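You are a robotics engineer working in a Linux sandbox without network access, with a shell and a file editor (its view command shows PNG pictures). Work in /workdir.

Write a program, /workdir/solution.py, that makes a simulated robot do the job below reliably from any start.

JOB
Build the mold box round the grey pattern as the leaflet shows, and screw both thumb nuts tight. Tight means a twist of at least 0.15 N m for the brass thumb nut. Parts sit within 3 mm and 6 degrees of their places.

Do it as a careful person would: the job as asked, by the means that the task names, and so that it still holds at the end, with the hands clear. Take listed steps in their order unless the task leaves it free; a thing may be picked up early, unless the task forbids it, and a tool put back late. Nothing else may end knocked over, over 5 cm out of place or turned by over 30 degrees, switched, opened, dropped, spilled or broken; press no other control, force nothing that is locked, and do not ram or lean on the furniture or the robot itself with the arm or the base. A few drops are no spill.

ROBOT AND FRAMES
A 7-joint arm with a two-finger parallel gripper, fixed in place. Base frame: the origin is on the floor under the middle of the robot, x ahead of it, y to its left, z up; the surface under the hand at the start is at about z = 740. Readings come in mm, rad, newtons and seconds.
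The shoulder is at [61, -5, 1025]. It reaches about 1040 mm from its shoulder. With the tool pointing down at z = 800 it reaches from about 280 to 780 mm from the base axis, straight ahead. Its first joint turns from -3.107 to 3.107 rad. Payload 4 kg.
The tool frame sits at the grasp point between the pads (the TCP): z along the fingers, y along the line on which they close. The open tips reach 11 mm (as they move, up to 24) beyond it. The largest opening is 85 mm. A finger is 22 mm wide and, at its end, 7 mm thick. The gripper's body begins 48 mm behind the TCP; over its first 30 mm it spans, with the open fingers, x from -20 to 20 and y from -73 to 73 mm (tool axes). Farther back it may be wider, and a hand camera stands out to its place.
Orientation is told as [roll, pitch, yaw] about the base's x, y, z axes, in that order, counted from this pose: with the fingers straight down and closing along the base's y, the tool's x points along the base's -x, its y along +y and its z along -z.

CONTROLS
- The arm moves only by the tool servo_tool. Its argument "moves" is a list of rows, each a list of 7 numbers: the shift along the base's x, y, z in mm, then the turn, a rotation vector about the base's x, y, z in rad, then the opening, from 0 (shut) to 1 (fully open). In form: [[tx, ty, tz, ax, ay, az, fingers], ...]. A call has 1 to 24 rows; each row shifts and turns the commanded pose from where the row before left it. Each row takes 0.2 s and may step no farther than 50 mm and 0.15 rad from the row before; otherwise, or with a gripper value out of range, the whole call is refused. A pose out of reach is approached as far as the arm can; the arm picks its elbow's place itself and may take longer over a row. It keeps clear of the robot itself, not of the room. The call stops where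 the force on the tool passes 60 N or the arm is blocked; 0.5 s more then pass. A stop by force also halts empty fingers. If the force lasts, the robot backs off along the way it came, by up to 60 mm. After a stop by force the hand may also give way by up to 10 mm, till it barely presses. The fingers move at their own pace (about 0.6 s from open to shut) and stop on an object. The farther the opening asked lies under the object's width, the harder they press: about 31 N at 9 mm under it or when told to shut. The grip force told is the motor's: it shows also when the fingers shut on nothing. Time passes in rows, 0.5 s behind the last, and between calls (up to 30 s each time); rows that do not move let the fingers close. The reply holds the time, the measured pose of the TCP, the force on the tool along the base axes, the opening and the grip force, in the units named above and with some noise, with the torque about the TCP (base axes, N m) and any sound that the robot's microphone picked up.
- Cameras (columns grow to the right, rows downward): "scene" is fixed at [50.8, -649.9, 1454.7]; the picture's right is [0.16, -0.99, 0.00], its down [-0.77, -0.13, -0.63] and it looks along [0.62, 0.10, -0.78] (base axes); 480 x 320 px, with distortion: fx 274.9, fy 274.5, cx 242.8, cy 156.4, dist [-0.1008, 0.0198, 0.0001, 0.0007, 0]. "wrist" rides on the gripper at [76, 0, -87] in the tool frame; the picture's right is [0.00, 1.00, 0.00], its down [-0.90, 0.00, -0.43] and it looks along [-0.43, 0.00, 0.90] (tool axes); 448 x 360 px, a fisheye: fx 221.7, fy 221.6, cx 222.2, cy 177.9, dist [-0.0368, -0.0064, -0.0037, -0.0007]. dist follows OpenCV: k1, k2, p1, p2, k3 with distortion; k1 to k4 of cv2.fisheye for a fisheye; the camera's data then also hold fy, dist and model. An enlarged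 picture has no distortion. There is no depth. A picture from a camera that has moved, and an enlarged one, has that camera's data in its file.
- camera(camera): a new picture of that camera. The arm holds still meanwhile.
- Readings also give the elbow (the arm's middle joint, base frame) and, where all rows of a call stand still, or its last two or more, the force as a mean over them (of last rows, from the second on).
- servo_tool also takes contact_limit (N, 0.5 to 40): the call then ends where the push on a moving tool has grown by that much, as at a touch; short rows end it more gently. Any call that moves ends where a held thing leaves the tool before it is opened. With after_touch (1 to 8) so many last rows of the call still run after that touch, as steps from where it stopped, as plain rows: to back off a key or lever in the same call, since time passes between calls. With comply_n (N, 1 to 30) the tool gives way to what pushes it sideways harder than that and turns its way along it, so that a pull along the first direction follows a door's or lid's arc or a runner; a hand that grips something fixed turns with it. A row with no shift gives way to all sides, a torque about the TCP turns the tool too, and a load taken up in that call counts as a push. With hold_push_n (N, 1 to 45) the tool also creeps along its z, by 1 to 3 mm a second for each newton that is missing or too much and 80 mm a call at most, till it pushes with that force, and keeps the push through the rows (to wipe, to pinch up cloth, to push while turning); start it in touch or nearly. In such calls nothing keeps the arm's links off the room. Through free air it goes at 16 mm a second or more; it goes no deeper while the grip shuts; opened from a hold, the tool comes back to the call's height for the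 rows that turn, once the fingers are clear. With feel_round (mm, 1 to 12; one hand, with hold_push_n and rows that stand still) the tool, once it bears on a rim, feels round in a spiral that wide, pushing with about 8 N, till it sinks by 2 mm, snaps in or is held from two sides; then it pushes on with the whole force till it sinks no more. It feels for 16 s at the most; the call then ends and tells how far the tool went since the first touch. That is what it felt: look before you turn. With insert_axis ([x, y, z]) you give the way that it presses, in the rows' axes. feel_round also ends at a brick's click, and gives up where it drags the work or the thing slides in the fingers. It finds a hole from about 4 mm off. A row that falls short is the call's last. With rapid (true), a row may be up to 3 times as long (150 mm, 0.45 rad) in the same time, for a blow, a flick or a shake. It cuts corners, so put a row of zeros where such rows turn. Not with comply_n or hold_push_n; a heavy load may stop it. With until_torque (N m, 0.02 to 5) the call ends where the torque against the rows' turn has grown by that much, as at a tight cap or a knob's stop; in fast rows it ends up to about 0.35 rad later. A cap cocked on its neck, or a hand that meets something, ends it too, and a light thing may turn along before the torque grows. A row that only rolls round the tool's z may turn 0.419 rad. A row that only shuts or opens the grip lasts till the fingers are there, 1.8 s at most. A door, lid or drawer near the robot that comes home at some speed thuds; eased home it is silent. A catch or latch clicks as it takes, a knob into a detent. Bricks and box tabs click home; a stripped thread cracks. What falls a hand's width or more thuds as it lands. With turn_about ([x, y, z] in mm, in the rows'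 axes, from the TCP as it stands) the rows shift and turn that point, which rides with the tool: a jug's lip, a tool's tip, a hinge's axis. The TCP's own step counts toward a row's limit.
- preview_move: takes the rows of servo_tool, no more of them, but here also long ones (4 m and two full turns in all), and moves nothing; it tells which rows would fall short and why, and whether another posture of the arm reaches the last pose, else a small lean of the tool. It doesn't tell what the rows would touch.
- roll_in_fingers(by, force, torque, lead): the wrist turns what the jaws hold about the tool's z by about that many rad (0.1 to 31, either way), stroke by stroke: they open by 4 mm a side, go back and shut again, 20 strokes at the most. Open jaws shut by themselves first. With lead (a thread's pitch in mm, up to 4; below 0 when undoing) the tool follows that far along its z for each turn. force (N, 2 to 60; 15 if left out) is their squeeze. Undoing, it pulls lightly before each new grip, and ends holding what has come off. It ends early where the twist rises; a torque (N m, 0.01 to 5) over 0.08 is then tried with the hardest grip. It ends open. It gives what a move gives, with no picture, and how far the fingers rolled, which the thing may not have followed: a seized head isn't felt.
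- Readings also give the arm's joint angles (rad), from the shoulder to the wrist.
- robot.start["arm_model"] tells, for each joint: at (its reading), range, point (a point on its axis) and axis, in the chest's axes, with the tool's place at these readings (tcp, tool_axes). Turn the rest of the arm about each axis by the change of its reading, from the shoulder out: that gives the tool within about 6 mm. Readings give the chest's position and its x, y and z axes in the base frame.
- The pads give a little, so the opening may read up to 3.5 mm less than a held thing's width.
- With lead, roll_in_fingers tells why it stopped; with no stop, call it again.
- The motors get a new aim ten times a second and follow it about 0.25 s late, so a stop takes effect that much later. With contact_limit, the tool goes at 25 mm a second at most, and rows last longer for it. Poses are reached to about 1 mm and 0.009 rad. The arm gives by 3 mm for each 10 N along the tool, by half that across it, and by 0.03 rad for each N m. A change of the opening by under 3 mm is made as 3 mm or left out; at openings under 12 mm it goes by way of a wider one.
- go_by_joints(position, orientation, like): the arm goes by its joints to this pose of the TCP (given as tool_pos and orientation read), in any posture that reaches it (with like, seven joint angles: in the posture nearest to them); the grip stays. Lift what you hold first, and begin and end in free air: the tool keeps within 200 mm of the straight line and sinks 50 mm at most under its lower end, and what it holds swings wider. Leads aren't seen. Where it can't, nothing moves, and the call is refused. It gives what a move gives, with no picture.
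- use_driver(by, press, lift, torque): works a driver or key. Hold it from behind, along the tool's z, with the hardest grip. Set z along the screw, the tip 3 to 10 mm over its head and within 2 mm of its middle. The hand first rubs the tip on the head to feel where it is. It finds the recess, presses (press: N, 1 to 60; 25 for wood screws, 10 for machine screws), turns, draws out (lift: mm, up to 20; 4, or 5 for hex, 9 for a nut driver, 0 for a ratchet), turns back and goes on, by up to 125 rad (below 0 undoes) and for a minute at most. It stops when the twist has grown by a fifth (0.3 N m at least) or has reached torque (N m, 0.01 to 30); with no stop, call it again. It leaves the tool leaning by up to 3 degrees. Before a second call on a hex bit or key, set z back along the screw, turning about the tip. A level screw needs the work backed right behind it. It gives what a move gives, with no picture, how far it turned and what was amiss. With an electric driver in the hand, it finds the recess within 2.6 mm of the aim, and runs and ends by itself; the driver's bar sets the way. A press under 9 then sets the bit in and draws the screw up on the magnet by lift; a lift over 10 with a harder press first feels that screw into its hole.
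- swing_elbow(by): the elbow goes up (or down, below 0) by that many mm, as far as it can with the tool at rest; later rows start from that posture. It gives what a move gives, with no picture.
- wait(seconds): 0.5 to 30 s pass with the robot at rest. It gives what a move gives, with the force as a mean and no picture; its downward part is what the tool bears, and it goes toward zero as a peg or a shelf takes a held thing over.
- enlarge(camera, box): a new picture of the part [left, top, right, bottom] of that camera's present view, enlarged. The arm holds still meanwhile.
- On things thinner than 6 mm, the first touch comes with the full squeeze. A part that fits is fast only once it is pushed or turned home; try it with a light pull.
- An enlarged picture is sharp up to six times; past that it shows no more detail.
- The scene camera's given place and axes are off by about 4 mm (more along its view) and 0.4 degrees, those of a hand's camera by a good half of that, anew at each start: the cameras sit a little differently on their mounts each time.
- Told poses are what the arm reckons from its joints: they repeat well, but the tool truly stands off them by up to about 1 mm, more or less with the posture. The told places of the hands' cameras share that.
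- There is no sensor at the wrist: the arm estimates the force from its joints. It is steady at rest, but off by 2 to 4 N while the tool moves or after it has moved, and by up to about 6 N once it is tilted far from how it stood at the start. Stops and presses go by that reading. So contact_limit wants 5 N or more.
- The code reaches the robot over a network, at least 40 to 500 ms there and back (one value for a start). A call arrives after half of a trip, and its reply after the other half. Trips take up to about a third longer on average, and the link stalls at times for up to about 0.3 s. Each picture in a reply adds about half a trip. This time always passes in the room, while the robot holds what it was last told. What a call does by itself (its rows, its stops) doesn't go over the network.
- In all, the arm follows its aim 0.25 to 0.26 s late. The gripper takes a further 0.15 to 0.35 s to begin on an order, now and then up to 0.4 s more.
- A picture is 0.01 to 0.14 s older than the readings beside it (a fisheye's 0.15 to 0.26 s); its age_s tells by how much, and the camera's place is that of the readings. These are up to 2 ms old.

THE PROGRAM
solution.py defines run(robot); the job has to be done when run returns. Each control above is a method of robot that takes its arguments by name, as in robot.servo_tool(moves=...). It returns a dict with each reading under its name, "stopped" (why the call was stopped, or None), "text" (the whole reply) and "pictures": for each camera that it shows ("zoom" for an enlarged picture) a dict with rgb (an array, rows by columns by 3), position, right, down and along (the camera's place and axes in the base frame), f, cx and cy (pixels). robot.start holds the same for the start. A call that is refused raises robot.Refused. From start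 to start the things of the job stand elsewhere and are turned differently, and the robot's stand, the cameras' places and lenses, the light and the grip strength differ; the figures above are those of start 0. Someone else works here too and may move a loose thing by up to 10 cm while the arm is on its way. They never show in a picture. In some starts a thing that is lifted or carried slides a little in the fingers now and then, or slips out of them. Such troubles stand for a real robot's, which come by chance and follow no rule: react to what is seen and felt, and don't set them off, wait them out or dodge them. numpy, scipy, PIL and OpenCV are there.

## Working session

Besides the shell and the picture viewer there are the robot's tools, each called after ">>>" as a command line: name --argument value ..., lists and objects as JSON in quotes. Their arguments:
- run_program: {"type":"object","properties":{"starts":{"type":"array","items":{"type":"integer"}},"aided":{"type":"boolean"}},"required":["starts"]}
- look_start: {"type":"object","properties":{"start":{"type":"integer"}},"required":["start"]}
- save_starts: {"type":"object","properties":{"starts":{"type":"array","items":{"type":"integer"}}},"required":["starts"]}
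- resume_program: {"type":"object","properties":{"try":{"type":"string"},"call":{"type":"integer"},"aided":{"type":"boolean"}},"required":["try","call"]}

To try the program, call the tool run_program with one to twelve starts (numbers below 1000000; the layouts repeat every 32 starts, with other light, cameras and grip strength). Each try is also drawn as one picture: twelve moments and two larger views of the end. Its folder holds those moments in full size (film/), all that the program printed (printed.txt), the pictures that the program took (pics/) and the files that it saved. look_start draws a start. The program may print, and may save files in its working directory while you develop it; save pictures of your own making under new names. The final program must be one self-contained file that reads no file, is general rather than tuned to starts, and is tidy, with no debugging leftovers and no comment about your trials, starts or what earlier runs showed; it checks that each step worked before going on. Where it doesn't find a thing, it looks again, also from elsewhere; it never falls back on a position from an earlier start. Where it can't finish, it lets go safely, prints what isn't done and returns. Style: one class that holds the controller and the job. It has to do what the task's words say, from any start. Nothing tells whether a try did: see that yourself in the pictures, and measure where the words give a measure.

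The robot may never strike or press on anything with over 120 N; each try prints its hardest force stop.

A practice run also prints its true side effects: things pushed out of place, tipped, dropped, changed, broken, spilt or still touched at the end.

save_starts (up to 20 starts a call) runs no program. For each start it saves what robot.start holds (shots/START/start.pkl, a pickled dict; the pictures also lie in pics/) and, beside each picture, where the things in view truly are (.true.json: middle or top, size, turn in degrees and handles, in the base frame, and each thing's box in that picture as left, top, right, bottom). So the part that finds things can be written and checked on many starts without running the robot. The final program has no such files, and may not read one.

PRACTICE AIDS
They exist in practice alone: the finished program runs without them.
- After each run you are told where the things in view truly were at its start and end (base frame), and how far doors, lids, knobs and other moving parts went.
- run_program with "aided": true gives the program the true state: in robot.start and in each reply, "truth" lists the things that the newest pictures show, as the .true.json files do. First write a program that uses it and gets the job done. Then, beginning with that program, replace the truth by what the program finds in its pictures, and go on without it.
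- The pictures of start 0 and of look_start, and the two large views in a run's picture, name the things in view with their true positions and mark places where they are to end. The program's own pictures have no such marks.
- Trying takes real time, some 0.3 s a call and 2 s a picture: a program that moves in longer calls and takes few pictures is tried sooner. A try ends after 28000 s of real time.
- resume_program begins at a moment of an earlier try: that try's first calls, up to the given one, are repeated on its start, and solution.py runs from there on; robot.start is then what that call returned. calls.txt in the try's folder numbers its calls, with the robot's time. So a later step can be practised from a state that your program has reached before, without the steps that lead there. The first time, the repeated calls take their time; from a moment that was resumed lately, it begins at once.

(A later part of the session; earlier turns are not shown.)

```bash
cd /workdir; cat parts/00_head.py parts/05_tools.py parts/07_shapes.py parts/10_motion.py
```

```text
"""Builds the mold box of the leaflet: pattern, blue walls, orange walls, clamp bar, thumb nuts, pouring cone.

Things are found by fitting their known shapes to the edges in the hand camera's pictures.
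Lengths are in mm and angles in rad; a pose is a 4 x 4 matrix in the robot's base frame.
"""
from collections import Counter
from functools import partial
from itertools import product

import cv2
import numpy as np
from scipy.spatial import ConvexHull
from scipy.spatial.transform import Rotation

TURN = 2 * np.pi
UP = np.array([0.0, 0.0, 1.0])
DOWN = np.diag([-1.0, 1.0, -1.0])      # the tool's axes at orientation [0, 0, 0]

TABLE = 740.0                          # the table's height, until it has been felt
BOARD = 9.0                            # the project board's thickness
STUD = 72.0                            # the studs' distance from the base's middle
SHARP = 0.8                            # faces whose normals agree less than this meet in a visible edge
THREAD = 6.6                           # how far a nut screws down from where it first rests on its stud
TRIES = 30                             # steps spent on one item of the job before giving up
TWIST = 0.25                           # N m to which the nuts are tightened

# Each colour's spread, and its shades in light and shadow: the logarithms of red over green and of green over blue.
COLOURS = {
    "grey": (0.11, [(-0.02, -0.03), (0.01, 0.03)]),
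    "black": (0.12, [(0, -0.07), (-0.02, -0.17)]),
    "brown": (0.13, [(0.15, 0.15), (0.1, 0.1), (0.21, 0.21)]),
    "wood": (0.13, [(0.06, 0.2), (0.1, 0.29), (0.17, 0.37)]),
    "blue": (0.16, [(-0.72, -0.52), (-0.56, -0.44), (-0.41, -0.36), (-0.26, -0.27)]),
    "orange": (0.17, [(0.4, 0.54), (0.55, 0.7), (0.58, 0.5), (0.77, 0.82), (0.76, 0.62), (0.71, 0.42), (0.62, 0.22),
                      (0.48, 0.02)]),
    "brass": (0.16, [(0.04, 0.48), (0.09, 0.68), (0.2, 0.85), (0.35, 0.75), (0.28, 0.6)]),
}

# The parts in the leaflet's order.
#   seats: x, y, z and heading of the part's middle, from the middle of the base's top
#   entry: how far over its seat it first meets anything
#   free: how far over its seat it may seem to stand when it is let go
#   width, waist: its size along its y, by which it is put in, and the point that is then between the fingers
#   depths, asides: how far the fingertips may go past that point and stand beside it, the best first
#   across: the turn that takes its y to a second line by which it can be gripped, and its size along that
#   lies: the directions in it that may point up when it is not upright, and how many turns it then needs
WALL = dict(free=9, width=5, waist=(24, 0, 14), across=((TURN / 4, 0, 0), 44),
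            lies={(1, 0, 0): 1, (0, 1, 0): 2, (0, 0, -1): 2})
PARTS = {
    "pattern": dict(seats=[(0, 0, 5.2, 0)], entry=4, free=9, width=48.5, waist=(0, 0, 2.5),
                    depths=(4.5, 2.5, 0.5, -0.5), asides=(0,), across=((0, 0, TURN / 4), 56),
                    lies={(0, 1, 0): 1, (0, 0, -1): 2}),
    "blue wall": dict(WALL, seats=[(0, y, 18, 0) for y in (38, -38)], entry=4, depths=(10, 6), asides=(0, 12, -12)),
    "orange wall": dict(WALL, seats=[(x, 0, 18, TURN / 4) for x in (41, -41)], entry=44, depths=(6, 4), asides=(0,)),
    "bar": dict(seats=[(0, 0, 45.4, 0)], entry=23.6, free=6, width=24, waist=(0, 0, 0),
                depths=(3.5, 2.5, 1.5, 0.5), asides=(0, 18, -18, 36, -36, 54, -54), lies={}),
    "nut": dict(seats=[(x, 0, 57.4 + THREAD, 0) for x in (STUD, -STUD)], entry=7, free=3, width=28,
                waist=(0, 0, 2.5), depths=(6, 4, 2), asides=(0,), lies={(0, 1, 0): 1, (0, 0, -1): 2}),
    "cone": dict(seats=[(0, 0, 57.2, 0)], entry=12, free=6, width=36, waist=(0, 0, 13), depths=(7, 5, 3),
                 asides=(0,), lies={(0, 0.91, 0.42): 1, (0, 1, 0): 1.2, (0, 0, -1): 2}),
}


class MoldBoxBuilder:
    def __init__(self, robot):
        self.robot = robot
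        self.take(robot.start)
        self.aim = self.at                 # the commanded pose
        self.opening = min(1.0, self.width / 85.0)
        arm = robot.start["arm_model"]
        joints = np.array(arm["point"])
        self.shoulder = np.array(robot.start["chest position"]) + [*joints[0, :2], joints[1, 2]]
        self.arm_length = np.linalg.norm(joints[3] - joints[1]) + np.linalg.norm(joints[5] - joints[3])
        self.hand_length = np.linalg.norm(arm["tcp"] - joints[5])
        self.lens = np.linalg.inv(self.at) @ self.told(robot.start["pictures"]["wrist"])
        self.mount = np.zeros(6)           # how the hand's camera sits off its told place
        self.cast = np.zeros(2)            # its colour cast
        self.hands, self.ups = {}, {}
        self.shapes = self.make_shapes()
        self.table = TABLE
        self.board = self.base = None
        self.fixtures = []                 # name and pose of the racks and the holder
        self.racked = []                   # the poses at which the walls stood at first
        self.loose = {name: [] for name in PARTS}    # the poses at which parts seem to lie, the likeliest first
        self.built = {}                    # (name, seat number): the part's pose on the base
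        self.astray = set()                # the kinds of which one may lie any way up
        self.balky = set()                 # the kinds of which one did not sit when it had been put in
        self.spoilt = []                   # the tool poses of grips that failed
        self.held = None                   # name and pose in the tool's frame
        self.gripped = 0.0                 # the opening at which the fingers closed on it
        self.jolted = False                # whether it has met anything since
        self.tight = set()                 # the seat numbers of the nuts that are tight
        self.calibrated = False
    # ------------------------------------------------------------------ geometry

    @staticmethod
    def unit(vector):
        return vector / np.maximum(np.linalg.norm(vector, axis=-1, keepdims=True), 1e-12)

    @staticmethod
    def turn(vector):
        return cv2.Rodrigues(np.array(vector, float))[0]

    @staticmethod
    def between(start, end):
        """The least turn that takes one direction to another."""
        return Rotation.align_vectors(end, start)[0].as_matrix()

    @staticmethod
    def pose(point, axes=np.eye(3)):
        pose = np.eye(4)
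        pose[:3, :3], pose[:3, 3] = axes, point
        return pose

    @staticmethod
    def carried(pose, points):
        return points @ pose[:3, :3].T + pose[:3, 3]

    @staticmethod
    def ring(count, phase=0.0):
        angles = phase + np.arange(count) * TURN / count
        return np.c_[np.cos(angles), np.sin(angles), np.zeros(count)]

    @staticmethod
    def apart(a, b):
        """The distance and the angle between two poses."""
        cosine = (np.trace(a[:3, :3].T @ b[:3, :3]) - 1) / 2
        return np.linalg.norm(a[:3, 3] - b[:3, 3]), np.arccos(np.clip(cosine, -1, 1))

    def shifted(self, pose, shift):
        return self.pose(pose[:3, 3] + shift, pose[:3, :3])

    def nudge(self, change):
        return self.pose(change[:3], self.turn(change[3:]))

    def told(self, picture):
        """A camera's pose as the robot tells it."""
        axes = np.array([picture["right"], picture["down"], picture["along"]], float).T
        return self.pose(picture["position"], Rotation.from_matrix(axes).as_matrix())

    @staticmethod
    def project(view, points):
        """The pixels at which a view shows the points."""
        x, y, z = ((points - view["eye"][:3, 3]) @ view["eye"][:3, :3]).T
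        k = view.get("dist", np.zeros(5))
        if view.get("model") == "fisheye":
            radius = np.hypot(x, y) + 1e-9
            angle = np.arctan2(radius, z)
            scale = angle * np.polyval([k[3], k[2], k[1], k[0], 1], angle ** 2) / radius
        else:
            scale = 1 / np.maximum(z, 1e-3)
            square = np.minimum((x * x + y * y) * scale ** 2, 4)
            scale = scale * (1 + k[0] * square + k[1] * square ** 2)
        return np.c_[view["cx"] + view["f"] * x * scale, view["cy"] + view.get("fy", view["f"]) * y * scale]


    # ------------------------------------------------------------------ shapes

    def prism(self, polygon, heights, scales=(1, 1), spacing=3.0, axes=np.eye(3), centre=(0, 0, 0), rims=(0, 1, 2)):
        """A body's edges (point, direction, the two faces' normals), skin (point, normal) and hull (planes)."""
        flat = np.array(polygon, float)[:, :2]
        loops = [np.c_[flat * scale, np.full(len(flat), z)] @ axes.T + centre for z, scale in zip(heights, scales)]
        sides = [self.unit(np.cross(np.roll(low, -1, 0) - low, high - low)) for low, high in zip(loops, loops[1:])]
        faces = [np.tile(-axes[:, 2], (len(flat), 1)), *sides, np.tile(axes[:, 2], (len(flat), 1))]
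        lines = [line for low, high, side in zip(loops, loops[1:], sides)
                 for line in zip(low, high, side, np.roll(side, 1, 0))]
        lines += [line for k, loop in enumerate(loops) if k in rims
                  for line in zip(loop, np.roll(loop, -1, 0), faces[k], faces[k + 1])]
        edges, skin = [], []
        for a, b, n, m in lines:
            count = max(1, round(np.linalg.norm(b - a) / spacing))
            for point in a + (b - a) * (np.arange(count)[:, None] + 0.5) / count:
                edges.append((point, self.unit(b - a), n, m))
                if n @ m < SHARP:
                    skin += [(point - 1.6 * self.unit(q - p * (p @ q)), p) for p, q in ((n, m), (m, n))]
        corners = np.concatenate(loops)
        planes = np.unique(ConvexHull(corners).equations.round(6), axis=0)
        return dict(edges=np.array(edges), skin=np.array(skin), hulls=[planes], corners=corners)

    def block(self, length, width, *heights, **options):
        outline = np.array([[1, 1], [-1, 1], [-1, -1], [1, -1]]) * [length / 2, width / 2]
        return self.prism(outline, heights, **options)

    def disc(self, radius, *heights, **options):
        return self.prism(self.ring(32 if radius > 10 else 16) * radius, heights, **options)

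    @staticmethod
    def mouth(body, end=1):
        """The upper (end 1) or lower (end -1) rim of a body, as the mouth of a hole."""
        edges = body["edges"][(end * body["edges"][:, 2:, 2] > 0.9).any(1)]
        edges[:, 2:, :2] *= -1
        return dict(edges=edges, skin=body["skin"][:0], hulls=[], corners=body["corners"][:0])

    @staticmethod
    def joined(*pieces, **facts):
        shape = {key: np.concatenate([piece[key] for piece in pieces]) for key in ("edges", "skin", "corners")}
        shape["hulls"] = [hull for piece in pieces for hull in piece["hulls"]]
        shape["radius"] = np.linalg.norm(shape["corners"], axis=1).max()
        return dict(shape, **facts)

    def wall(self, length, thickness, slot, sign, colour):
        """A wall along x with two slots, open upward (sign 1) or downward (sign -1)."""
        half, end = 21.85, length / 2 - slot - 3.15
        outline = [(-length / 2, half), (-length / 2, -half), (length / 2, -half), (length / 2, half)]
        for x in (slot, -slot):
            side = [(4.65, half), (3.15, half - 1.5), (3.15, -0.7)]
            outline += [(x + u, z) for u, z in side] + [(x - u, z) for u, z in side[::-1]]
        body = self.prism(outline, (-thickness / 2, thickness / 2), spacing=2, axes=self.turn([sign * TURN / 4, 0, 0]))
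        filling = [self.block(length, thickness, *sorted((-half * sign, -0.7 * sign))),
                   self.block(2 * slot - 6.3, thickness, -half, half)]
        filling += [self.block(end, thickness, -half, half, centre=(x * (length - end) / 2, 0, 0)) for x in (-1, 1)]
        return self.joined(dict(body, hulls=self.joined(*filling)["hulls"]), colour=colour, folds=2)

    def bar(self):
        """The clamp bar; its end holes can be seen through."""
        holes = [self.disc(radius, -5, 5, centre=(x, 0, 0)) for x, radius in ((-STUD, 3.55), (0, 6.6), (STUD, 3.55))]
        filling = [self.block(170, 8.3, -5, 5, centre=(0, y, 0)) for y in (-7.7, 7.7)]
        filling += [self.block(length, 23.7, -5, 5, centre=(x, 0, 0))
                    for x, length in ((-80.3, 9.4), (0, 136.8), (80.3, 9.4))]
        body = dict(self.block(170, 23.7, -5, 5, spacing=4), hulls=self.joined(*filling)["hulls"])
        return self.joined(body, *map(self.mouth, holes), self.mouth(holes[0], -1), self.mouth(holes[2], -1),
                           colour="black", folds=2)

    def make_shapes(self):
        """The things of the job, each about its middle; the base and the board about the middle of their tops."""
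        hollows = [self.block(113.4, 6.3, -4, 0, centre=(0, y, 0), spacing=7) for y in (-38, 38)]
        hollows += [self.block(6.3, 107.4, -4, 0, centre=(x, 0, 0), spacing=7) for x in (-41, 41)]
        hollows += [self.prism(self.ring(6) * 29.04, (-4, 0), spacing=6)]
        studs = [self.disc(*size, centre=(x, 0, 0), rims=[1], spacing=6)
                 for x in (-STUD, STUD) for size in ((7, 0, 40.4), (3, 40.4, 63.5))]
        return {
            "board": self.joined(self.block(760, 330, -BOARD, 0, spacing=12, rims=[1]), colour="brown", folds=2),
            "base": self.joined(self.block(176, 128, -16, 0, rims=[1]), *studs, *map(self.mouth, hollows),
                                colour=None, folds=2),
            "pattern": self.joined(self.prism(self.ring(6) * 27.9, (-8, 8.3), (1, 0.99)), colour="grey", folds=6),
            "blue wall": self.wall(112, 4.55, 41.1, 1, "blue"),
            "orange wall": self.wall(105.7, 4.75, 38, -1, "orange"),
            "bar": self.bar(),
            "nut": self.joined(self.disc(14.1, -2, 7), self.disc(7.5, -7, -2, rims=[0]),
                               self.mouth(self.disc(3.4, -7, 7)), colour="brass", folds=0),
            "cone": self.joined(self.disc(18, -6, 8, 18, scales=(0.5, 1, 1)), self.disc(6, -17, -6, rims=[0]),
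                                self.mouth(self.disc(16, 0, 18)), colour="grey", folds=0),
            "leaflet": self.joined(self.block(900, 40, 0, 400, spacing=60, axes=self.turn([-0.5, 0, 0]))),
            "rack": self.joined(self.block(120, 14, -3, 3), colour="wood", folds=2),
            "holder": self.joined(self.block(24, 24, -5, 5), self.mouth(self.block(13, 13, 0, 5)),
                                  colour="wood", folds=4),
        }

    @staticmethod
    def tip(width):
        """How far the fingers reach beyond the TCP at an opening."""
        return np.sqrt(57 ** 2 - (width / 2 - 6) ** 2) - 32.6

    def hand(self, width):
        """The gripper's shape at an opening, in the tool's frame; its last hull is the camera."""
        width = round(width)
        if width not in self.hands:
            y, z, pieces = width / 2, self.tip(width), []
            for side in (1, -1):
                axes = np.array([[0, 0, side], [side, 0, 0], [0, 1, 0]])
                for half, outline in ((11, [(y, z), (y, z - 38), (y + 15, z - 38), (y + 8, z - 19), (y + 7.5, z)]),
                                      (14, [(y + 3, z - 38), (y + 3, z - 52), (y + 33, z - 58), (y + 33, z - 47),
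                                            (y + 15, z - 38)]),
                                      (20, [(y + 2, z - 41), (2, -83), (45, -90), (y + 33, z - 58)])):
                    pieces.append(self.prism(outline, (-half, half), axes=axes, spacing=3 if half < 12 else 6))
            pieces += [self.block(62, 90, -150, -72, spacing=9), self.disc(50, -330, -130, spacing=25),
                       self.block(26, 70, -150, -78, centre=(-44, 0, 0), spacing=9),
                       self.block(70, 60, -135, -78, centre=(66, 0, 0), spacing=9)]
            self.hands[width] = self.joined(*pieces)
        return self.hands[width]
    # ------------------------------------------------------------------ the arm

    def take(self, reply):
        """Notes the readings of a reply."""
        self.reply = reply
        self.at = self.pose(reply["tool_pos"], Rotation.from_euler("xyz", reply["orientation"]).as_matrix() @ DOWN)
        self.width = reply["grip_width"]
        return reply

    def attitude(self, tool):
        """A tool pose's lean (a rotation vector) and its heading about the vertical."""
        axis = np.cross(-UP, tool[:3, 2])
        lean = axis / max(np.linalg.norm(axis), 1e-9) * np.arccos(np.clip(-tool[2, 2], -1, 1))
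        level = self.turn(-lean) @ tool[:3, :3] @ DOWN
        return lean, np.arctan2(level[1, 0], level[0, 0])

    def bearing(self, tool):
        """The direction in which the wrist lies from the shoulder."""
        wrist = tool[:3, 3] - self.hand_length * tool[:3, 2] - self.shoulder
        return np.arctan2(wrist[1], wrist[0])

    def roll(self, tool):
        """The last joint's place in its travel, 0 to 2 pi; at both ends the camera is on the robot's side."""
        return (self.attitude(tool)[1] - self.bearing(tool)) % TURN

    def stretch(self, tool):
        """How far the wrist is from the shoulder, less the arm's length."""
        return np.linalg.norm(tool[:3, 3] - self.hand_length * tool[:3, 2] - self.shoulder) - self.arm_length

    def upright(self, point, roll):
        """The tool pointing down at a point."""
        tool = self.pose(point, DOWN)
        return self.pose(point, self.turn(UP * (self.bearing(tool) + roll)) @ DOWN)

    def within_reach(self, tool, spare=12.0):
        """The pose, leaning outward just enough for the arm to reach it."""
        out = self.unit(np.cross(tool[:3, 3] - self.shoulder, UP))
        for angle in np.arange(0, 0.9, 0.004):
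            leaning = self.pose(tool[:3, 3], self.turn(out * angle) @ tool[:3, :3])
            if self.stretch(leaning) <= -spare:
                break
        return leaning

    def leaflet(self):
        """The pose of the leaflet, which leans back behind the board; its y points away from the robot."""
        away = self.board[:3, 1] * np.sign(self.board[:3, 1] @ (self.board[:3, 3] - self.shoulder))
        return self.pose(self.board[:3, 3] + away * 200, np.c_[np.cross(away, UP), away, UP])

    def off_the_leaflet(self, tool):
        """The pose, drawn toward the robot just enough to keep the hand well clear of the leaflet."""
        if self.board is None:
            return tool
        _, y, z = self.carried(np.linalg.inv(self.leaflet()) @ tool, self.hand(85)["corners"]).T
        return self.shifted(tool, -self.leaflet()[:3, 1] * max(0.0, (y - 0.5 * z).max() + 35))

    def rows(self, path):
        """The rows that take the tool from the first pose through the others."""
        turns = [Rotation.from_matrix(b[:3, :3] @ a[:3, :3].T).as_rotvec() for a, b in zip(path, path[1:])]
        return [[float(v) for v in (*(b - a)[:3, 3], *turn, self.opening)] for a, b, turn in zip(path, path[1:], turns)]

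    def follow(self, path, rest=0, **options):
        """Runs the tool through the poses, one to a row. Tells whether it got to the end."""
        path = list(path) + [path[-1]] * rest
        for first in range(0, len(path), 24):
            part = path[first:first + 24]
            rows = self.rows([self.aim] + part)
            start, self.aim = self.aim, part[-1]
            reply = self.take(self.robot.servo_tool(moves=rows, **options))
            stop = reply["stopped"] or ""
            self.jolted |= bool(stop)
            if "row's line" in stop:
                way = self.unit(self.aim[:3, 3] - start[:3, 3])
                self.aim = self.shifted(start, way * (way @ (self.at[:3, 3] - start[:3, 3])))
            elif stop or "out of reach" in reply["text"]:
                self.aim = self.at
            else:
                continue
            return False
        return True

    def line(self, goal, step=40.0, swing=0.13, start=None):
        """Poses on the straight way to the goal."""
        start = self.aim if start is None else start
        shift = goal[:3, 3] - start[:3, 3]
        turn = Rotation.from_matrix(goal[:3, :3] @ start[:3, :3].T).as_rotvec()
        count = int(max(np.linalg.norm(shift) / step, np.linalg.norm(turn) / swing)) + 1
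        return [self.pose(start[:3, 3] + shift * s, self.turn(turn * s) @ start[:3, :3])
                for s in np.arange(1, count + 1) / count]

    def route(self, start, goal, height, step=40.0, swing=0.13):
        """Poses on the way up to a height, across and down; the wrist turns within its travel."""
        (lean0, yaw0), (lean1, _) = self.attitude(start), self.attitude(goal)
        roll = self.roll(start)
        if start is self.aim:
            roll += TURN * np.round((self.reply["joint angles"][6] + np.pi - roll) / TURN)
        yaw1 = yaw0 + self.roll(goal) - roll + self.bearing(goal) - self.bearing(start)
        a, b = (np.r_[tool[:2, 3], max(tool[2, 3], height)] for tool in (start, goal))
        across = [self.within_reach(self.pose(a + (b - a) * s, self.turn(lean0 + (lean1 - lean0) * s)
                                              @ self.turn(UP * (yaw0 + (yaw1 - yaw0) * s)) @ DOWN))
                  for s in np.linspace(0, 1, 161)]
        fine = (self.line(across[0], 4, 0.015, start) + across + self.line(goal, 4, 0.015, across[-1]))
        path = [start]
        for tool, ahead in zip(fine, fine[1:]):
            gap, angle = self.apart(path[-1], ahead)
            if gap > step or angle > swing or (tool is across[0] and start[2, 3] < height - 3):
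                path.append(tool)
        return path[1:] + [goal]

    def headroom(self):
        """The height of the TCP at which the hand, with what it holds, clears everything on the table."""
        tops = [self.carried(poses[0], self.shapes[name]["corners"])[:, 2].max()
                for name, poses in self.loose.items() if poses]
        below = 0.0
        if self.held:
            below = np.linalg.norm(self.held[1][:3, 3]) + self.shapes[self.held[0]]["radius"]
            below = min(below, 55.0) if self.held[1][2, 2] < -0.95 and self.at[2, 2] < -0.95 else below
        return max(tops + [self.table + 90]) + max(below, 24.0) + 16

    def travel(self, goal, height=0.0, slack=1.0):
        """Takes the hand to a pose over everything on the table."""
        for _ in range(3):
            arrived = self.follow(self.route(self.aim, goal, max(height, self.headroom()), 30 if self.held else 44), 2)
            gap, angle = self.apart(self.at, goal)
            self.check_held()
            if not self.reply["stopped"] and gap < 2.5 * slack and angle < 0.02 * slack:
                return
            if self.reply["stopped"]:
                self.aim = self.at
                self.follow(self.line(self.within_reach(self.shifted(self.at, UP * 25))))
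            elif not arrived:
                self.take(self.robot.swing_elbow(by=300))
                self.aim = self.at
            else:
                self.aim = self.at
        raise RuntimeError("the arm did not get to where it should")

    def straighten(self):
        """Brings the arm into its plain posture, with the elbow over the line from the shoulder to the hand."""
        roll = self.near_roll([TURN / 4, TURN * 3 / 4])
        tool = self.within_reach(self.upright(np.maximum(self.at[:3, 3], [-np.inf, -np.inf, self.table + 250]), roll))
        self.follow(self.line(self.pose(tool[:3, 3], self.at[:3, :3])))
        try:
            self.take(self.robot.go_by_joints(
                position=tool[:3, 3].tolist(), like=[float(self.bearing(tool)), 0.4, 0, 1.5, 0, 1.3, roll - np.pi],
                orientation=Rotation.from_matrix(tool[:3, :3] @ DOWN).as_euler("xyz").tolist()))
        except self.robot.Refused:
            self.take(self.robot.swing_elbow(by=300))
        self.aim = self.at

    def fingers(self, width):
        """Sets the opening and lets the fingers get there."""
        self.opening = float(np.clip(width / 85.0, 0, 1))
        self.follow([self.aim], 1)

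    def feel(self, shift, force=6.0, step=2.0):
        """Moves straight until something is touched. Tells whether it was."""
        return not self.follow(self.line(self.shifted(self.aim, shift), step), contact_limit=force)

    def move(self, goal, step=20.0, rest=2):
        """Moves straight to a pose through free air."""
        if not self.follow(self.line(goal, step), rest):
            self.check_held()
            raise RuntimeError("the hand was stopped on its way")
        self.check_held()

    def align(self, goal):
        """Brings the tool to a pose more finely than a single move does; each hop overcomes the dead band."""
        aim = goal
        for _ in range(4):
            self.move(self.pose(aim[:3, 3] + UP * 2.5, self.turn(UP * 0.02) @ aim[:3, :3]), rest=0)
            self.move(aim)
            shift, turn = (goal - self.at)[:3, 3], Rotation.from_matrix(goal[:3, :3] @ self.at[:3, :3].T).as_rotvec()
            if np.linalg.norm(shift[:2]) < 0.25 and abs(turn[2]) < 0.003:
                return
            aim = self.pose(aim[:3, 3] + 0.8 * shift, self.turn(0.8 * turn) @ aim[:3, :3])

    # ------------------------------------------------------------------ the hand's camera

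    def eye(self, tool, mount=None):
        """The camera's pose for a tool pose."""
        return tool @ self.lens @ self.nudge(self.mount if mount is None else mount)

    def picture(self, points, margin=12.0):
        """An enlarged picture that takes in the points, with the tool pose that it was taken from."""
        eye, fisheye = self.eye(self.at), self.robot.start["pictures"]["wrist"]
        pixels = self.project(dict(fisheye, eye=eye), points)
        rows, columns = fisheye["rgb"].shape[:2]
        low, high = pixels.min(0), pixels.max(0)
        half = np.clip((high - low).max() / 2 + margin, 37, 150)
        u, v = np.clip((low + high) / 2, half, [columns - half, rows - half])
        view = self.robot.enlarge(camera="wrist", box=[int(u - half), int(v - half), int(u + half), int(v + half)])
        view = dict(view["pictures"]["zoom"], width=self.width, held=self.held)
        view["tool"] = self.pose(self.at[:3, 3], self.told(view)[:3, :3] @ self.lens[:3, :3].T)
        view["eye"] = self.eye(view["tool"])
        return view

    def look_at(self, point, radius, distance, roll, slant=0.3):
        """Takes a picture of what lies round a point, seen clear of the fingers at that slant to the tool."""
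        height = self.headroom()
        ray = np.array([-np.sin(slant), 0, np.cos(slant)])
        tool = self.upright(point, roll)
        for angle in np.arange(0, 0.9, 0.02):
            axes = self.turn(self.unit(np.cross(point - self.shoulder, UP)) * angle) @ tool[:3, :3]
            least = (height - point[2] + axes[2] @ self.lens[:3, 3]) / max(-axes[2] @ ray, 0.3)
            goal = self.pose(point - axes @ (self.lens[:3, 3] + ray * max(distance, least)), axes)
            goal = self.off_the_leaflet(goal)
            if self.stretch(goal) < -20:
                break
        self.travel(goal, slack=8)
        return self.picture(point + radius * self.ring(8) @ axes.T, 0)
```

```bash
cd /workdir; cat parts/20_see.py parts/30_find.py
```

```text
    # ------------------------------------------------------------------ finding shapes in pictures

    def hidden(self, points, source, shape, pose, margin):
        """Which points a shape, grown by the margin, hides from a source."""
        local = (np.r_[points, [source]] - pose[:3, 3]) @ pose[:3, :3]
        hit = np.zeros(len(points), bool)
        for planes in shape["hulls"]:
            height = local @ planes[:, :3].T + planes[:, 3] - margin
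            near, far = height[:-1], height[-1]
            share = near / (near - far + 1e-9)
            enter = np.where(near > 0, np.where(far > 0, 2, share), 0).max(1)
            leave = np.where((far > 0) & (near <= 0), share, 1).min(1)
            hit |= enter < leave
        return hit

    def visible(self, view, shape, pose, others=(), key="edges"):
        """The samples of a shape's edges or skin that a view can show."""
        source = view["eye"][:3, 3]
        samples = shape[key]
        ray = self.unit((source - pose[:3, 3]) @ pose[:3, :3] - samples[:, 0])
        if key == "edges":
            a, b = (samples[:, 2] * ray).sum(1), (samples[:, 3] * ray).sum(1)
            sharp = (samples[:, 2] * samples[:, 3]).sum(1) < SHARP
            samples = samples[np.where(sharp, np.maximum(a, b) > 0.02, a * b < 0)]
        else:
            samples = samples[(samples[:, 1] * ray).sum(1) > 0.25]
        points = self.carried(pose, samples[:, 0])
        hit = self.hidden(points, source, shape, pose, -0.35)
        for other, place, margin in others:
            hit |= self.hidden(points, source, other, place, margin)
        return samples[~hit]

    def normals(self, view, pose, edges):
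        """Where edge samples lie in a view, and the directions across them."""
        pixels = self.project(view, self.carried(pose, edges[:, 0]))
        along = self.unit(self.project(view, self.carried(pose, edges[:, 0] + 0.1 * edges[:, 1])) - pixels)
        return pixels, along[:, ::-1] * [-1, 1]

    @staticmethod
    def tones(view):
        """A view's picture, smoothed, as lightness and two colour differences."""
        if "tones" not in view:
            mix = np.array([[1 / 3, 1 / 3, 1 / 3], [1, -1, 0], [0, 1, -1]], np.float32)
            view["tones"] = cv2.GaussianBlur(view["rgb"].astype(np.float32) @ mix.T, (0, 0), 0.8)
        return view["tones"]

    def seek_edges(self, view, pose, edges, reach):
        """The pictured edge nearest to each sample: its pixel, the direction across it and how clear it is."""
        pixels, across = self.normals(view, pose, edges)
        steps = np.arange(-reach - 2, reach + 2.01, 0.5)
        line = pixels[:, None] + across[:, None] * steps[:, None]
        left, centre, right = (cv2.remap(self.tones(view), (line + aside * across[:, None, ::-1] * [-1, 1]).astype(np.float32),
                                         None, cv2.INTER_CUBIC, borderMode=cv2.BORDER_REPLICATE) for aside in (-1.5, 0, 1.5))
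        profile = (left + centre + right) / 3
        rise = np.linalg.norm(profile[:, 2:] - profile[:, :-2], axis=2)
        askew = (np.linalg.norm(right - left, axis=2)[:, 1:-1] / 3 / (rise + 1))[:, 1:-1]
        slope = rise / (profile[..., :1].mean(1) + 20)
        before, middle, after = slope[:, :-2], slope[:, 1:-1], slope[:, 2:]
        clear = np.clip((middle - np.percentile(slope, 15, axis=1)[:, None] - 0.004) / 0.016, 0, None)
        true = np.exp(-(askew / 0.55) ** 4) * ((middle >= before) & (middle >= after))
        merit = np.sqrt(np.minimum(clear, 6)) * true
        best = (merit * np.exp(-0.7 * (steps[2:-2] / reach) ** 2)).argmax(1)
        a, b, c, clear, true = (m[np.arange(len(edges)), best] for m in (before, middle, after, clear, true))
        offset = steps[2:-2][best] + 0.25 * np.clip((a - c) / np.minimum(a - 2 * b + c, -1e-9), -2, 2)
        inside = ((pixels > 3) & (pixels < np.array(view["rgb"].shape[1::-1]) - 4)).all(1)
        return pixels + across * offset[:, None], across, np.minimum(clear, 1) * true * inside, inside

    @staticmethod
    def sorted_by_direction(across):
        """Each edge sample's direction, as one of eight, and a weight that lets the rare directions count."""
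        bins = np.round(np.arctan2(across[:, 1], across[:, 0]) * 16 / TURN).astype(int) % 8
        weights = (np.bincount(bins)[bins] + 1).astype(np.float32) ** -0.4
        return bins, weights / weights.sum()

    def adjust(self, scenes, slack, reaches):
        """Finds the numbers x, each about within its slack, at which scenes(x) fit their pictures best.

        scenes(x) lists (view, shape, pose, what may hide it). Returns x and each scene's share of edges found."""
        x, slack = np.zeros(len(slack)), np.array(slack, float)
        for reach in reaches:
            samples = [self.visible(*scene) for scene in scenes(x)]
            if min(map(len, samples)) < 8:
                return x, np.zeros(len(samples))
            found = [self.seek_edges(view, pose, edges, reach) for (view, _, pose, _), edges in zip(scenes(x), samples)]

            def misses(y):
                return [((self.project(view, self.carried(pose, edges[:, 0])) - hit[0]) * hit[1]).sum(1)
                        for (view, _, pose, _), edges, hit in zip(scenes(y), samples, found)]

            trust = np.concatenate([hit[2] for hit in found])
            miss = np.concatenate(misses(x))
            slopes = np.array([np.concatenate(misses(x + step)) - miss for step in np.diag(slack) * 1e-3]).T * 1e3
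            change = np.zeros(len(x))
            for spread in np.geomspace(2 * reach, max(0.7, reach / 3), 6):
                weight = 0.5 * trust / (1 + ((miss + slopes @ change) / spread) ** 2) ** 2
                change = -np.linalg.solve((slopes.T * weight) @ slopes + np.eye(len(x)),
                                          (slopes.T * weight) @ miss + x / slack)
            x = x + change * slack
        scores = []
        for (view, _, pose, _), (_, across, trust, inside), miss in zip(scenes(x), found, misses(x)):
            weights = self.sorted_by_direction(across)[1]
            tolerance = max(1.2, 0.4 * self.sharpness(view, pose[:3, 3]))
            scores.append(weights @ (trust * np.exp(-(miss / tolerance) ** 2)) / max(weights @ inside, 0.6))
        return x, np.array(scores)

    @staticmethod
    def sharpness(view, point):
        """Pixels to a mm at a point."""
        return view["f"] / np.linalg.norm(point - view["eye"][:3, 3])

    def screens(self, view, name, pose):
        """What may hide a thing in a view: the hand, what it holds, and the things round about."""
        hand = self.hand(view["width"])
        screens = [(dict(hulls=hand["hulls"][:-1]), view["tool"], 1.5)]
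        if view["held"] and view["held"][0] != name:
            screens.append((self.shapes[view["held"][0]], view["tool"] @ view["held"][1], 2.0))
        for other, place in self.fixed_things() + self.rack_under(name, pose):
            distance = np.linalg.norm((place - pose)[:2, 3])
            if (other != name or distance > 20) and distance < self.shapes[other]["radius"] + self.shapes[name]["radius"] + 40:
                screens.append((self.shapes[other], place, 0.2))
        return screens

    def fit(self, views, name, pose, slack, reach=2.0, axes=None):
        """A thing's pose, refined on views from within reach mm, and how well the worst view bears it out.

        The slack is for shifts along and turns about the axes, which are the thing's own unless given."""
        axes = pose[:3, :3] if axes is None else axes
        screens = [self.screens(view, name, pose) for view in views]

        def varied(x):
            return self.pose(pose[:3, 3] + axes @ x[:3], self.turn(axes @ x[3:6]) @ pose[:3, :3])

        def scenes(x):
            place = varied(x)
            offsets = x[6:].reshape(-1, 3) if len(views) > 1 else [0]
            return [(view, self.shapes[name], self.shifted(place, offset), screen)
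                    for view, offset, screen in zip(views, offsets, screens)]

        reach = np.clip(reach * self.sharpness(views[-1], pose[:3, 3]), 3, 16)
        x, scores = self.adjust(scenes, list(slack) + [0.3] * 3 * len(views) * (len(views) > 1),
                                np.geomspace(reach, 2, 4 + (reach > 8)))
        return varied(x), min(score * min(1.0, 0.2 + 1.2 * self.coloured(*scene)) for scene, score in zip(scenes(x), scores))

    def chroma(self, view):
        """Lightness and the two colour ratios of each pixel, as logarithms, less the camera's colour cast."""
        red, green, blue = np.log(cv2.GaussianBlur(view["rgb"].astype(np.float32), (0, 0), 0.8) + 4).transpose(2, 0, 1)
        return (red + green + blue) / 3, np.dstack([red - green, green - blue]) - self.cast

    def likeness(self, view, colour):
        """How like a colour each pixel is, 0 to 1."""
        if colour is None:
            return np.ones(view["rgb"].shape[:2])
        if colour not in view:
            light, ratios = self.chroma(view)
            spread, shades = COLOURS[colour]
            like = np.exp(-np.min([((ratios - shade) ** 2).sum(2) for shade in shades], 0) / spread ** 2)
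            if colour == "black":
                like *= np.clip((4.7 - light) / 0.4, 0, 1)
            elif colour == "wood":
                like *= np.clip((light - cv2.GaussianBlur(light, (0, 0), 20)) / 0.2, 0, 1)
            elif colour == "brass":
                glare = np.clip((light - min(np.median(light) + 0.15, 5.2)) / 0.2, 0, 0.7)
                like = np.maximum(like, glare * np.clip((0.15 + 0.1 * ratios[..., 1] - ratios[..., 0]) / 0.1, 0, 1))
            view[colour] = like
        return view[colour]

    def coloured(self, view, shape, pose, others):
        """How far a thing's visible skin has the colour that it should."""
        skin = self.carried(pose, self.visible(view, shape, pose, others, "skin")[:, 0])
        likes = self.sampled(view, self.likeness(view, shape["colour"]), skin)
        return likes.mean() if len(likes) else 0.0

    def responses(self, view):
        """For eight directions, how clear an edge lies across it at or next to each pixel, 0 to 1."""
        tones = self.tones(view)
        detail = (tones - cv2.GaussianBlur(tones, (0, 0), 3)) / (cv2.GaussianBlur(tones[..., :1], (0, 0), 2) + 20)[..., None]
        gx, gy = (cv2.Sobel(detail, -1, *order) / 8 for order in ((1, 0), (0, 1)))
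        xx, yy, xy = (cv2.GaussianBlur((a * b).sum(2), (0, 0), 0.8) for a, b in ((gx, gx), (gy, gy), (gx, gy)))
        size, angle = np.hypot(xx - yy, 2 * xy) ** 0.5, np.arctan2(2 * xy, xx - yy)
        size *= (size / (cv2.dilate(size, np.ones((5, 5))) + 1e-6))
        clear = np.clip(size / 0.025 - 0.1, 0, 1) ** 0.6
        return [cv2.dilate(clear * np.clip(4 * np.cos(angle - k * TURN / 8) - 2.6, 0, 1), np.ones((2, 2)))
                for k in range(8)]

    def overhead(self, view, middle, scale, size):
        """A view redrawn as if it looked straight down, with a point in its middle, at so many pixels to a mm."""
        eye = self.pose(view["eye"][:3, 3], np.diag([1.0, -1.0, -1.0]))
        plan = dict(eye=eye, f=scale * (eye[2, 3] - middle[2]), cx=0.0, cy=0.0)
        plan["cx"], plan["cy"] = size // 2 - self.project(plan, middle[None])[0]
        grid = np.indices((size, size)).T.reshape(-1, 2)
        pixels = self.project(view, self.onto(plan, grid, middle[2])).astype(np.float32).reshape(size, size, 2)
        shrink = np.linalg.norm(pixels[size // 2, size // 2 + 1] - pixels[size // 2, size // 2])
        smooth = cv2.GaussianBlur(view["rgb"], (0, 0), max(0.01, 0.45 * (shrink - 1)))
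        plan["rgb"] = cv2.remap(smooth, pixels, None, cv2.INTER_CUBIC, borderMode=cv2.BORDER_REPLICATE)
        plan["seen"] = ((pixels > 2) & (pixels < np.array(smooth.shape[1::-1]) - 3)).all(2)
        return plan

    @staticmethod
    def onto(view, pixels, height):
        """The points at a height that an enlarged picture shows at these pixels."""
        rays = np.c_[(pixels - [view["cx"], view["cy"]]) / view["f"], np.ones(len(pixels))] @ view["eye"][:3, :3].T
        return view["eye"][:3, 3] + rays * (height - view["eye"][2, 3]) / np.minimum(rays[:, 2:], -0.05)

    def ground(self, point):
        """The height of what lies under a point: the base, the board or the bare table."""
        if self.board is None:
            return self.table + BOARD
        x, y, _ = abs((point - self.board[:3, 3]) @ self.board[:3, :3])
        return self.base[2, 3] if self.over_base(point) else self.table + BOARD * (x < 380 and y < 165)

    def over_base(self, point):
        x, y, _ = abs((point - self.base[:3, 3]) @ self.base[:3, :3])
        return x < 88 and y < 64

    def attitudes(self, name, thorough):
        """The ways in which a thing may lie."""
        folds = self.shapes[name]["folds"]
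        if not folds:
            tilts = {"nut": range(15, 181, 15) if thorough else (25, 50, 75, 95, 180),
                     "cone": range(20, 181, 15) if thorough else (50, 68, 180)}[name]
            return [np.eye(3)] + [self.turn(axis * tilt) for tilt in np.radians(tilts)
                                  for axis in self.ring(max(1, round((26 if thorough else 18) * np.sin(tilt))))]
        count = {2: 48, 4: 10, 6: 8}[folds]
        leans = [np.zeros(3)] + (list(self.ring(8 if thorough else 4) * 0.28) if name == "pattern" else [])
        rolls = [0]
        if name in self.astray and name == "pattern":
            leans += list(self.ring(12) * TURN / 4)
        elif name in self.astray:
            rolls = np.radians(range(-120, 121, 15) if thorough else (0, 55, -55, 90, -90))
        return [self.turn(UP * k * TURN / folds / count) @ self.turn(lean) @ self.turn([roll, 0, 0])
                for lean in leans for roll in rolls for k in range(count)]

    def match(self, view, name, attitudes, middle, within):
        """The poses near a point at which a thing's outline and colour suit a view, with their merits."""
        shape = self.shapes[name]
        scale = min(1.1 * self.sharpness(view, middle), np.clip(36 / shape["radius"], 0.6, 1.7))
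        count = int(np.ceil(2 * within / np.clip(2.4 * shape["radius"], 56, 110)))
        span = 2 * int(within * scale / count) + 2
        rim = int(1.6 * shape["radius"] * scale) + 4
        plan = self.overhead(view, middle, scale, count * span + 2 * rim)
        like = self.likeness(plan, shape["colour"])
        maps = [cv2.GaussianBlur(m, (0, 0), 0.7) for m in self.responses(plan)] + [like]
        windows = np.lib.stride_tricks.sliding_window_view(np.where(plan["seen"], maps, 0.2).astype(np.float32),
                                                           (span, span), axis=(1, 2))
        found = []
        for corner in rim + span * np.indices((count, count)).T.reshape(-1, 2):
            if (like * plan["seen"])[corner[1]:corner[1] + span, corner[0]:corner[0] + span].max() < 0.4:
                continue
            centre = (corner + span // 2)[None]
            here = self.onto(plan, centre, middle[2])[0]
< truncated lines 252-358 >
... pixels.reshape(240, 240, 2), None, cv2.INTER_LINEAR)
        votes = (cv2.GaussianBlur(votes, (0, 0), 26) + 1e-4).prod(2).ravel()
        return grid[(votes * reachable).argmax()]

    def place_base(self, pose):
        """Notes that the base stands on the board, about at this pose."""
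        heading = np.arctan2(pose[1, 0], pose[0, 0])
        self.base = self.pose([*pose[:2, 3], self.table + BOARD + 16], self.turn(UP * heading))

    def find_base(self, around):
        """Looks for the base from high up: round a place, and then to either side of it."""
        out = self.unit((around - self.shoulder) * [1, 1, 0])
        for swing in (0, 0, 0.4, -0.4, 0.8, -0.8, 1.2, -1.2):
            point = np.r_[(self.shoulder + self.turn(UP * swing) @ out * 600)[:2], self.table + 25]
            roll = self.near_roll([TURN / 4, TURN * 3 / 4])
            view = self.look_at(point if around is None else around, 300, 420, roll, 0.14)
            found = self.spot(view, "base", point if around is None else around, 270)
            if found and found[0][1] > 0.5:
                pose = found[0][0]
                if self.base is not None and pose[:3, 0] @ self.base[:3, 0] < 0:
                    pose = pose @ self.nudge([0, 0, 0, 0, 0, np.pi])
                self.place_base(pose)
                return
            around = None
        raise RuntimeError("the base is nowhere to be seen")

    def calibrate(self):
        """Finds the base, how the camera sits on the hand, its colour cast and, by a touch, the table's height."""
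        self.straighten()
        self.find_base(self.vivid_spot() if self.base is None else self.base[:3, 3])
        rolls = np.array([1, 2, 3]) * TURN / 4
        rolls = rolls if self.near_roll(rolls[::2]) < np.pi else rolls[::-1]
        views = [self.look_at(self.base[:3, 3], 115, 250, roll) for roll in rolls]
        singles = [self.fit([view], "base", self.base, [8, 8, 4, 0.01, 0.01, 0.05], 8)[0] for view in views]
        rough = self.pose(np.mean(singles, 0)[:3, 3], self.base[:3, :3])
        screens = [self.screens(view, "base", rough) for view in views]

        def solve(pose, height_slack):
            def scenes(x):
                return [(dict(view, eye=self.eye(view["tool"], x[6:])), self.shapes["base"], pose @ self.nudge(x[:6]), hide)
                        for view, hide in zip(views, screens)]

            x, scores = self.adjust(scenes, [5, 5, height_slack, 0.002, 0.002, 0.05, 3, 3, 4, 0.005, 0.005, 0.005],
                                    (12, 8, 5, 3, 2, 2))
            if scores.min() < 0.6:
                raise RuntimeError("the pictures of the base do not agree")
            self.base, self.mount = pose @ self.nudge(x[:6]), x[6:]

        solve(rough, 5)
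        heading = np.arctan2(self.base[1, 0], self.base[0, 0])
        tools = [self.pose(self.base[:3, 3] + UP * (self.tip(0) + 8), self.turn(UP * (heading + k * np.pi)) @ DOWN)
                 for k in range(2)]
        self.opening = 0.0
        self.travel(self.within_reach(min(tools, key=lambda tool: abs(self.roll(tool) - np.pi))))
        if not self.feel(-UP * 24, step=1.5):
            raise RuntimeError("the base was not felt")
        height = self.at[2, 3] - self.tip(0) + 4.25
        self.move(self.within_reach(self.shifted(self.aim, UP * 80)), 40, 0)
        self.opening = 1.0
        solve(self.shifted(self.base, UP * (height - self.base[2, 3])), 0.05)
        self.table = height - 16 - BOARD
        beside = self.carried(self.base, np.concatenate([self.ring(90) * [120, 95, 0] * k for k in (1, 1.1)]) - UP * 16)
        self.cast = self.cast + np.median(np.concatenate([
            self.sampled(view, self.chroma(view)[1], beside) for view in views]), 0) - COLOURS["brown"][1][0]
        self.calibrated = True

    def sampled(self, view, values, points):
        """A picture's values at those of the points that it shows."""
        pixels = self.project(view, points)
        u, v = pixels[((pixels > 0) & (pixels < np.array(values.shape[1::-1]) - 1)).all(1)].round().astype(int).T
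        return values[v, u]

    def find_board(self, views):
        """Fits the board's rectangle to the brown in the views, and then to its edges."""
        cells = (np.indices((260, 260)).T.reshape(-1, 2) - 130) * 5.0
        grid = np.c_[cells + self.base[:2, 3], np.full(len(cells), self.table + BOARD)]
        brown = 0
        for view in views:
            like = self.likeness(view, "brown") - self.likeness(view, "grey")
            pixels = self.project(view, grid).astype(np.float32).reshape(260, 260, 2)
            brown = brown + cv2.remap(like.astype(np.float32), pixels, None, cv2.INTER_LINEAR)
        ways = []
        for degrees in range(180):
            turned = cv2.warpAffine(np.clip(brown, -0.3, 0.3), cv2.getRotationMatrix2D((130, 130), degrees, 1), (260, 260))
            sums = cv2.blur(turned, (153, 67), borderType=cv2.BORDER_CONSTANT)
            ways.append((sums.max(), degrees, sums.argmax()))
        _, degrees, cell = max(ways)
        axes = self.turn(UP * np.radians(degrees))
        rough = self.pose(np.r_[self.base[:2, 3], self.table + BOARD] + axes[:, :2] @ cells[cell], axes)
        x, _ = self.adjust(lambda x: [(view, self.shapes["board"], rough @ self.nudge([*x[:2], 0, 0, 0, x[2]]), ())
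                                      for view in views], [10, 10, 0.03], (16, 12, 8, 4, 2))
        self.board = rough @ self.nudge([*x[:2], 0, 0, 0, x[2]])

    def survey(self, names, shift=0.0):
        """Looks over the whole working area and lists where these parts seem to lie."""
        middle = self.base[:3, 3] if self.board is None else self.board[:3, 3]
        out = self.unit((middle - self.shoulder) * [1, 1, 0])
        roll = self.near_roll([TURN / 4, TURN * 3 / 4]) + shift
        points = [np.r_[middle[:2], self.table + 12] + out * (x - 30 * (self.board is not None)) + np.cross(UP, out) * y
                  for x, y in ((-170, -240), (-170, 0), (-170, 240), (70, 240), (70, 0), (70, -240))]
        views = [self.look_at(point, 180, 370, roll, 0.14) for point in points]
        first = self.board is None
        if first:
            self.find_board(views)
        for name in names:
            found = [item for view, point in zip(views, points) for item in self.spot(view, name, point, 200)]
            self.loose[name] = self.distinct(name, [(pose, merit) for pose, merit in found
                                                    if name in self.astray or not self.over_base(pose[:3, 3])])
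        if first:
            self.racked = self.loose["blue wall"] + self.loose["orange wall"]
            holders = [item for view, point in zip(views, points) for item in self.spot(view, "holder", point, 200)]
            self.fixtures += [("holder", pose) for pose in self.distinct("holder", holders)[:1]]

    def distinct(self, name, found):
        """The likely ones of the fitted poses, the best first, each thing only once."""
        kept = []
        for pose, merit in sorted(found, key=lambda item: -item[1]):
            if merit > 0.35 and len(kept) < 5 and self.gap(self.shapes[name], pose, [(name, other) for other in kept]) > (
                    14 if "wall" in name else -2) and all(np.linalg.norm((pose - other)[:2, 3]) > 20 for other in kept):
                kept.append(pose)
        return kept

    def close_look(self, name, pose, taken):
        """A picture of a part from nearby and from the side, and from another side than those already taken."""
        def cost(roll):
            side = self.upright(pose[:3, 3], roll)[:3, 0]
            return (abs(roll - np.pi - self.reply["joint angles"][6]) + 99 * ("wall" in name and abs(side @ pose[:3, 0]) > 0.5)
                    + 20 * sum(max(0, side @ view["tool"][:3, 0] - 0.2) ** 0.5 for view in taken))

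        roll = min(np.arange(0.8, TURN - 0.7, 0.2), key=cost)
        return self.look_at(pose[:3, 3], self.shapes[name]["radius"] + 42, 215, roll, 0.42)

    def refit_base(self):
        """Corrects the base's pose from a new picture. Tells whether it was about where it was thought to be."""
        view = self.picture(self.carried(self.base, self.shapes["base"]["corners"][4:8]), 12)
        pose, merit = max((self.fit([view], "base", self.base, [reach, reach, 0.15, 0.001, 0.001, 0.01 * reach], reach)
                           for reach in (1.5, 5, 10)), key=lambda item: item[1])
        if merit > 0.45:
            self.place_base(pose)
        return merit > 0.45

    def readings(self, name, guess, views, earlier):
        """The poses about a guess that suit the views, with their merits, the best first."""
        on_base = self.over_base(guess[:3, 3])
        foot = self.pose(UP * self.shapes[name]["corners"][:, 2].min())
        seeds = [guess @ foot @ self.nudge([0, 0, z, roll, pitch, 0]) @ np.linalg.inv(foot) for z, roll, pitch in (
            (0, 0, 0), (4, 0, 0), (-4, 0, 0), (2, 0, 0.04), (2, 0, -0.04),
            (0, 0.1, 0), (0, -0.1, 0), (0, 0.28, 0), (0, -0.28, 0))]
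        seats = [self.seated_like(name, number, guess) for number in self.missing(name) if on_base]
        seeds += [seat @ foot @ self.nudge([0, 0, 0, roll, 0, 0]) @ np.linalg.inv(foot) for seat in seats
                  for roll in ((0, 0.29, -0.29) if "wall" in name else (0,)) if self.apart(seat, guess)[0] < 20]
        seeds += [pose for pose, _ in earlier[:4]]
        slack = [2, 2, 2, 0.06, 0.06, 0.03] if on_base else self.slack(name)
        found = [self.fit(views, name, seed, slack) for seed in seeds]
        if not on_base or max(merit for _, merit in found) < 0.5:
            found += [self.fit(views, name, seed, self.slack(name), 3)
                      for seed, _ in self.spot(views[-1], name, guess[:3, 3], 27, True)[:4]]
        best = max(found, key=lambda item: item[1])[0]
        found += [self.fit(views, name, best @ self.nudge([along, 0, 0, 0, 0, 0]), slack)
                  for along in (4, -4, 9, -9) if self.shapes[name]["folds"] == 2]
        return sorted((item for item in found if self.vacant(name, item[0])), key=lambda item: -item[1])

    def examine(self, name, guess):
        """The pose of the part that lies about at the guess, from two close pictures, and those; or None."""
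        taken, views, found = [], [], []
        while len(views) < 2:
            if len(taken) - len(views) > (self.over_base(guess[:3, 3]) or len(views)):
                return None
            taken.append(self.close_look(name, guess, taken))
            if self.over_base(guess[:3, 3]) and not views:
                place = np.linalg.inv(self.base) @ guess
                if not self.refit_base():
                    self.find_base(self.base[:3, 3])
                    return self.examine(name, self.base @ place) if self.refit_base() else None
                guess = self.base @ place
            better = self.readings(name, guess, views + taken[-1:], found)
            if better and better[0][1] > (0.33, 0.45)[len(views)]:
                views, found, guess = views + taken[-1:], better, better[0][0]
            elif views and found[0][1] < 0.45:
                views = taken[-1:]
        if self.over_base(guess[:3, 3]):
            base, merit = self.fit(views, "base", self.base, [2, 2, 2, 0.001, 0.001, 0.02])
            if merit > 0.45:
                self.place_base(base)
                guess = self.shifted(guess, UP * (self.base - base)[2, 3])
            return guess, views
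        resting, merit = self.fit(views, name, self.settled(name, guess), [2, 2, 2, 0.002, 0.002, 0.05], axes=np.eye(3))
        flat = self.settled(name, resting)
        if merit > found[0][1] - 0.05 and abs((flat - resting)[2, 3]) < 2.5:
            return flat, views
        return (guess, views) if self.borne(name, guess) else None

    def borne(self, name, pose):
        """Whether a part at this pose rests on something, as a real one must."""
        lowest = self.carried(pose, self.shapes[name]["corners"])[:, 2].min()
        things = self.obstacles(pose) + [("board", self.board)]
        return abs(lowest - self.table) < 4 or (lowest > self.table and self.gap(self.shapes[name], pose, things) < 4)

    def seated_like(self, name, number, pose):
        """Of the poses that a part can have in a seat, the nearest to this one."""
        seat = self.base @ self.seat(name, number)
        return min((seat @ self.pose(0, axes) for axes in self.symmetries(name)), key=lambda way: self.apart(way, pose)[1])

    def settled(self, name, pose):
        """The pose that a part takes when it sinks flat on the ground."""
        planes = ConvexHull(self.shapes[name]["corners"]).equations
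        *normal, offset = planes[np.argmin(planes[:, :3] @ pose[2, :3])]
        return self.pose([*pose[:2, 3], self.ground(pose[:3, 3]) - offset],
                         self.between(pose[:3, :3] @ normal, -UP) @ pose[:3, :3])

    def find(self, name):
        """The pose of a loose part of this kind, and the pictures that show it."""
        for shift in (None, 0.0, 0.7, -0.7):
            if shift is not None:
                self.astray.add(name)
                self.survey([other for other in PARTS if self.missing(other)], shift)
            for looks in range(5):
                if not self.loose[name]:
                    break
                guess = self.loose[name].pop(0)
                seen = self.examine(name, guess)
                if seen:
                    self.note(name, seen[0])
                    return seen
                if looks == 0:
                    middle = np.r_[guess[:2, 3], self.table + 12]
                    view = self.look_at(middle, 150 + self.shapes[name]["radius"], 340, self.near_roll([2, 4.3]), 0.14)
                    self.loose[name][:0] = self.distinct(name, self.spot(view, name, middle, 140))[:2]
        raise RuntimeError(f"the {name} is nowhere to be seen")

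    def note(self, name, pose):
        """Notes that a part lies at a pose, and so nothing else does."""
        for other, poses in self.loose.items():
            poses[:] = [place for place in poses if np.linalg.norm((place - pose)[:2, 3]) > 22]
        self.loose[name].insert(0, pose)

    def along_its_number(self, pose, views):
        """The pattern's pose, turned by sixths so that its x runs along the number on it."""
        cells = (np.indices((100, 100)).T.reshape(-1, 2) - 49.5) * 0.42
        spread = 0
        for view in views:
            pixels = self.project(view, self.carried(pose, np.c_[cells, np.full(len(cells), 8.5)]))
            face = cv2.remap(self.tones(view)[..., 0], pixels.astype(np.float32).reshape(100, 100, 2), None, cv2.INTER_LINEAR)
            relief = abs(face - cv2.GaussianBlur(face, (0, 0), 2)).ravel() * (np.hypot(*cells.T) < 20)
            spread = spread + (relief > np.percentile(relief, 94)) @ (cells @ self.ring(6)[:3, :2].T) ** 2
        return pose @ self.nudge([0, 0, 0, 0, 0, spread.argmax() * TURN / 6])
```

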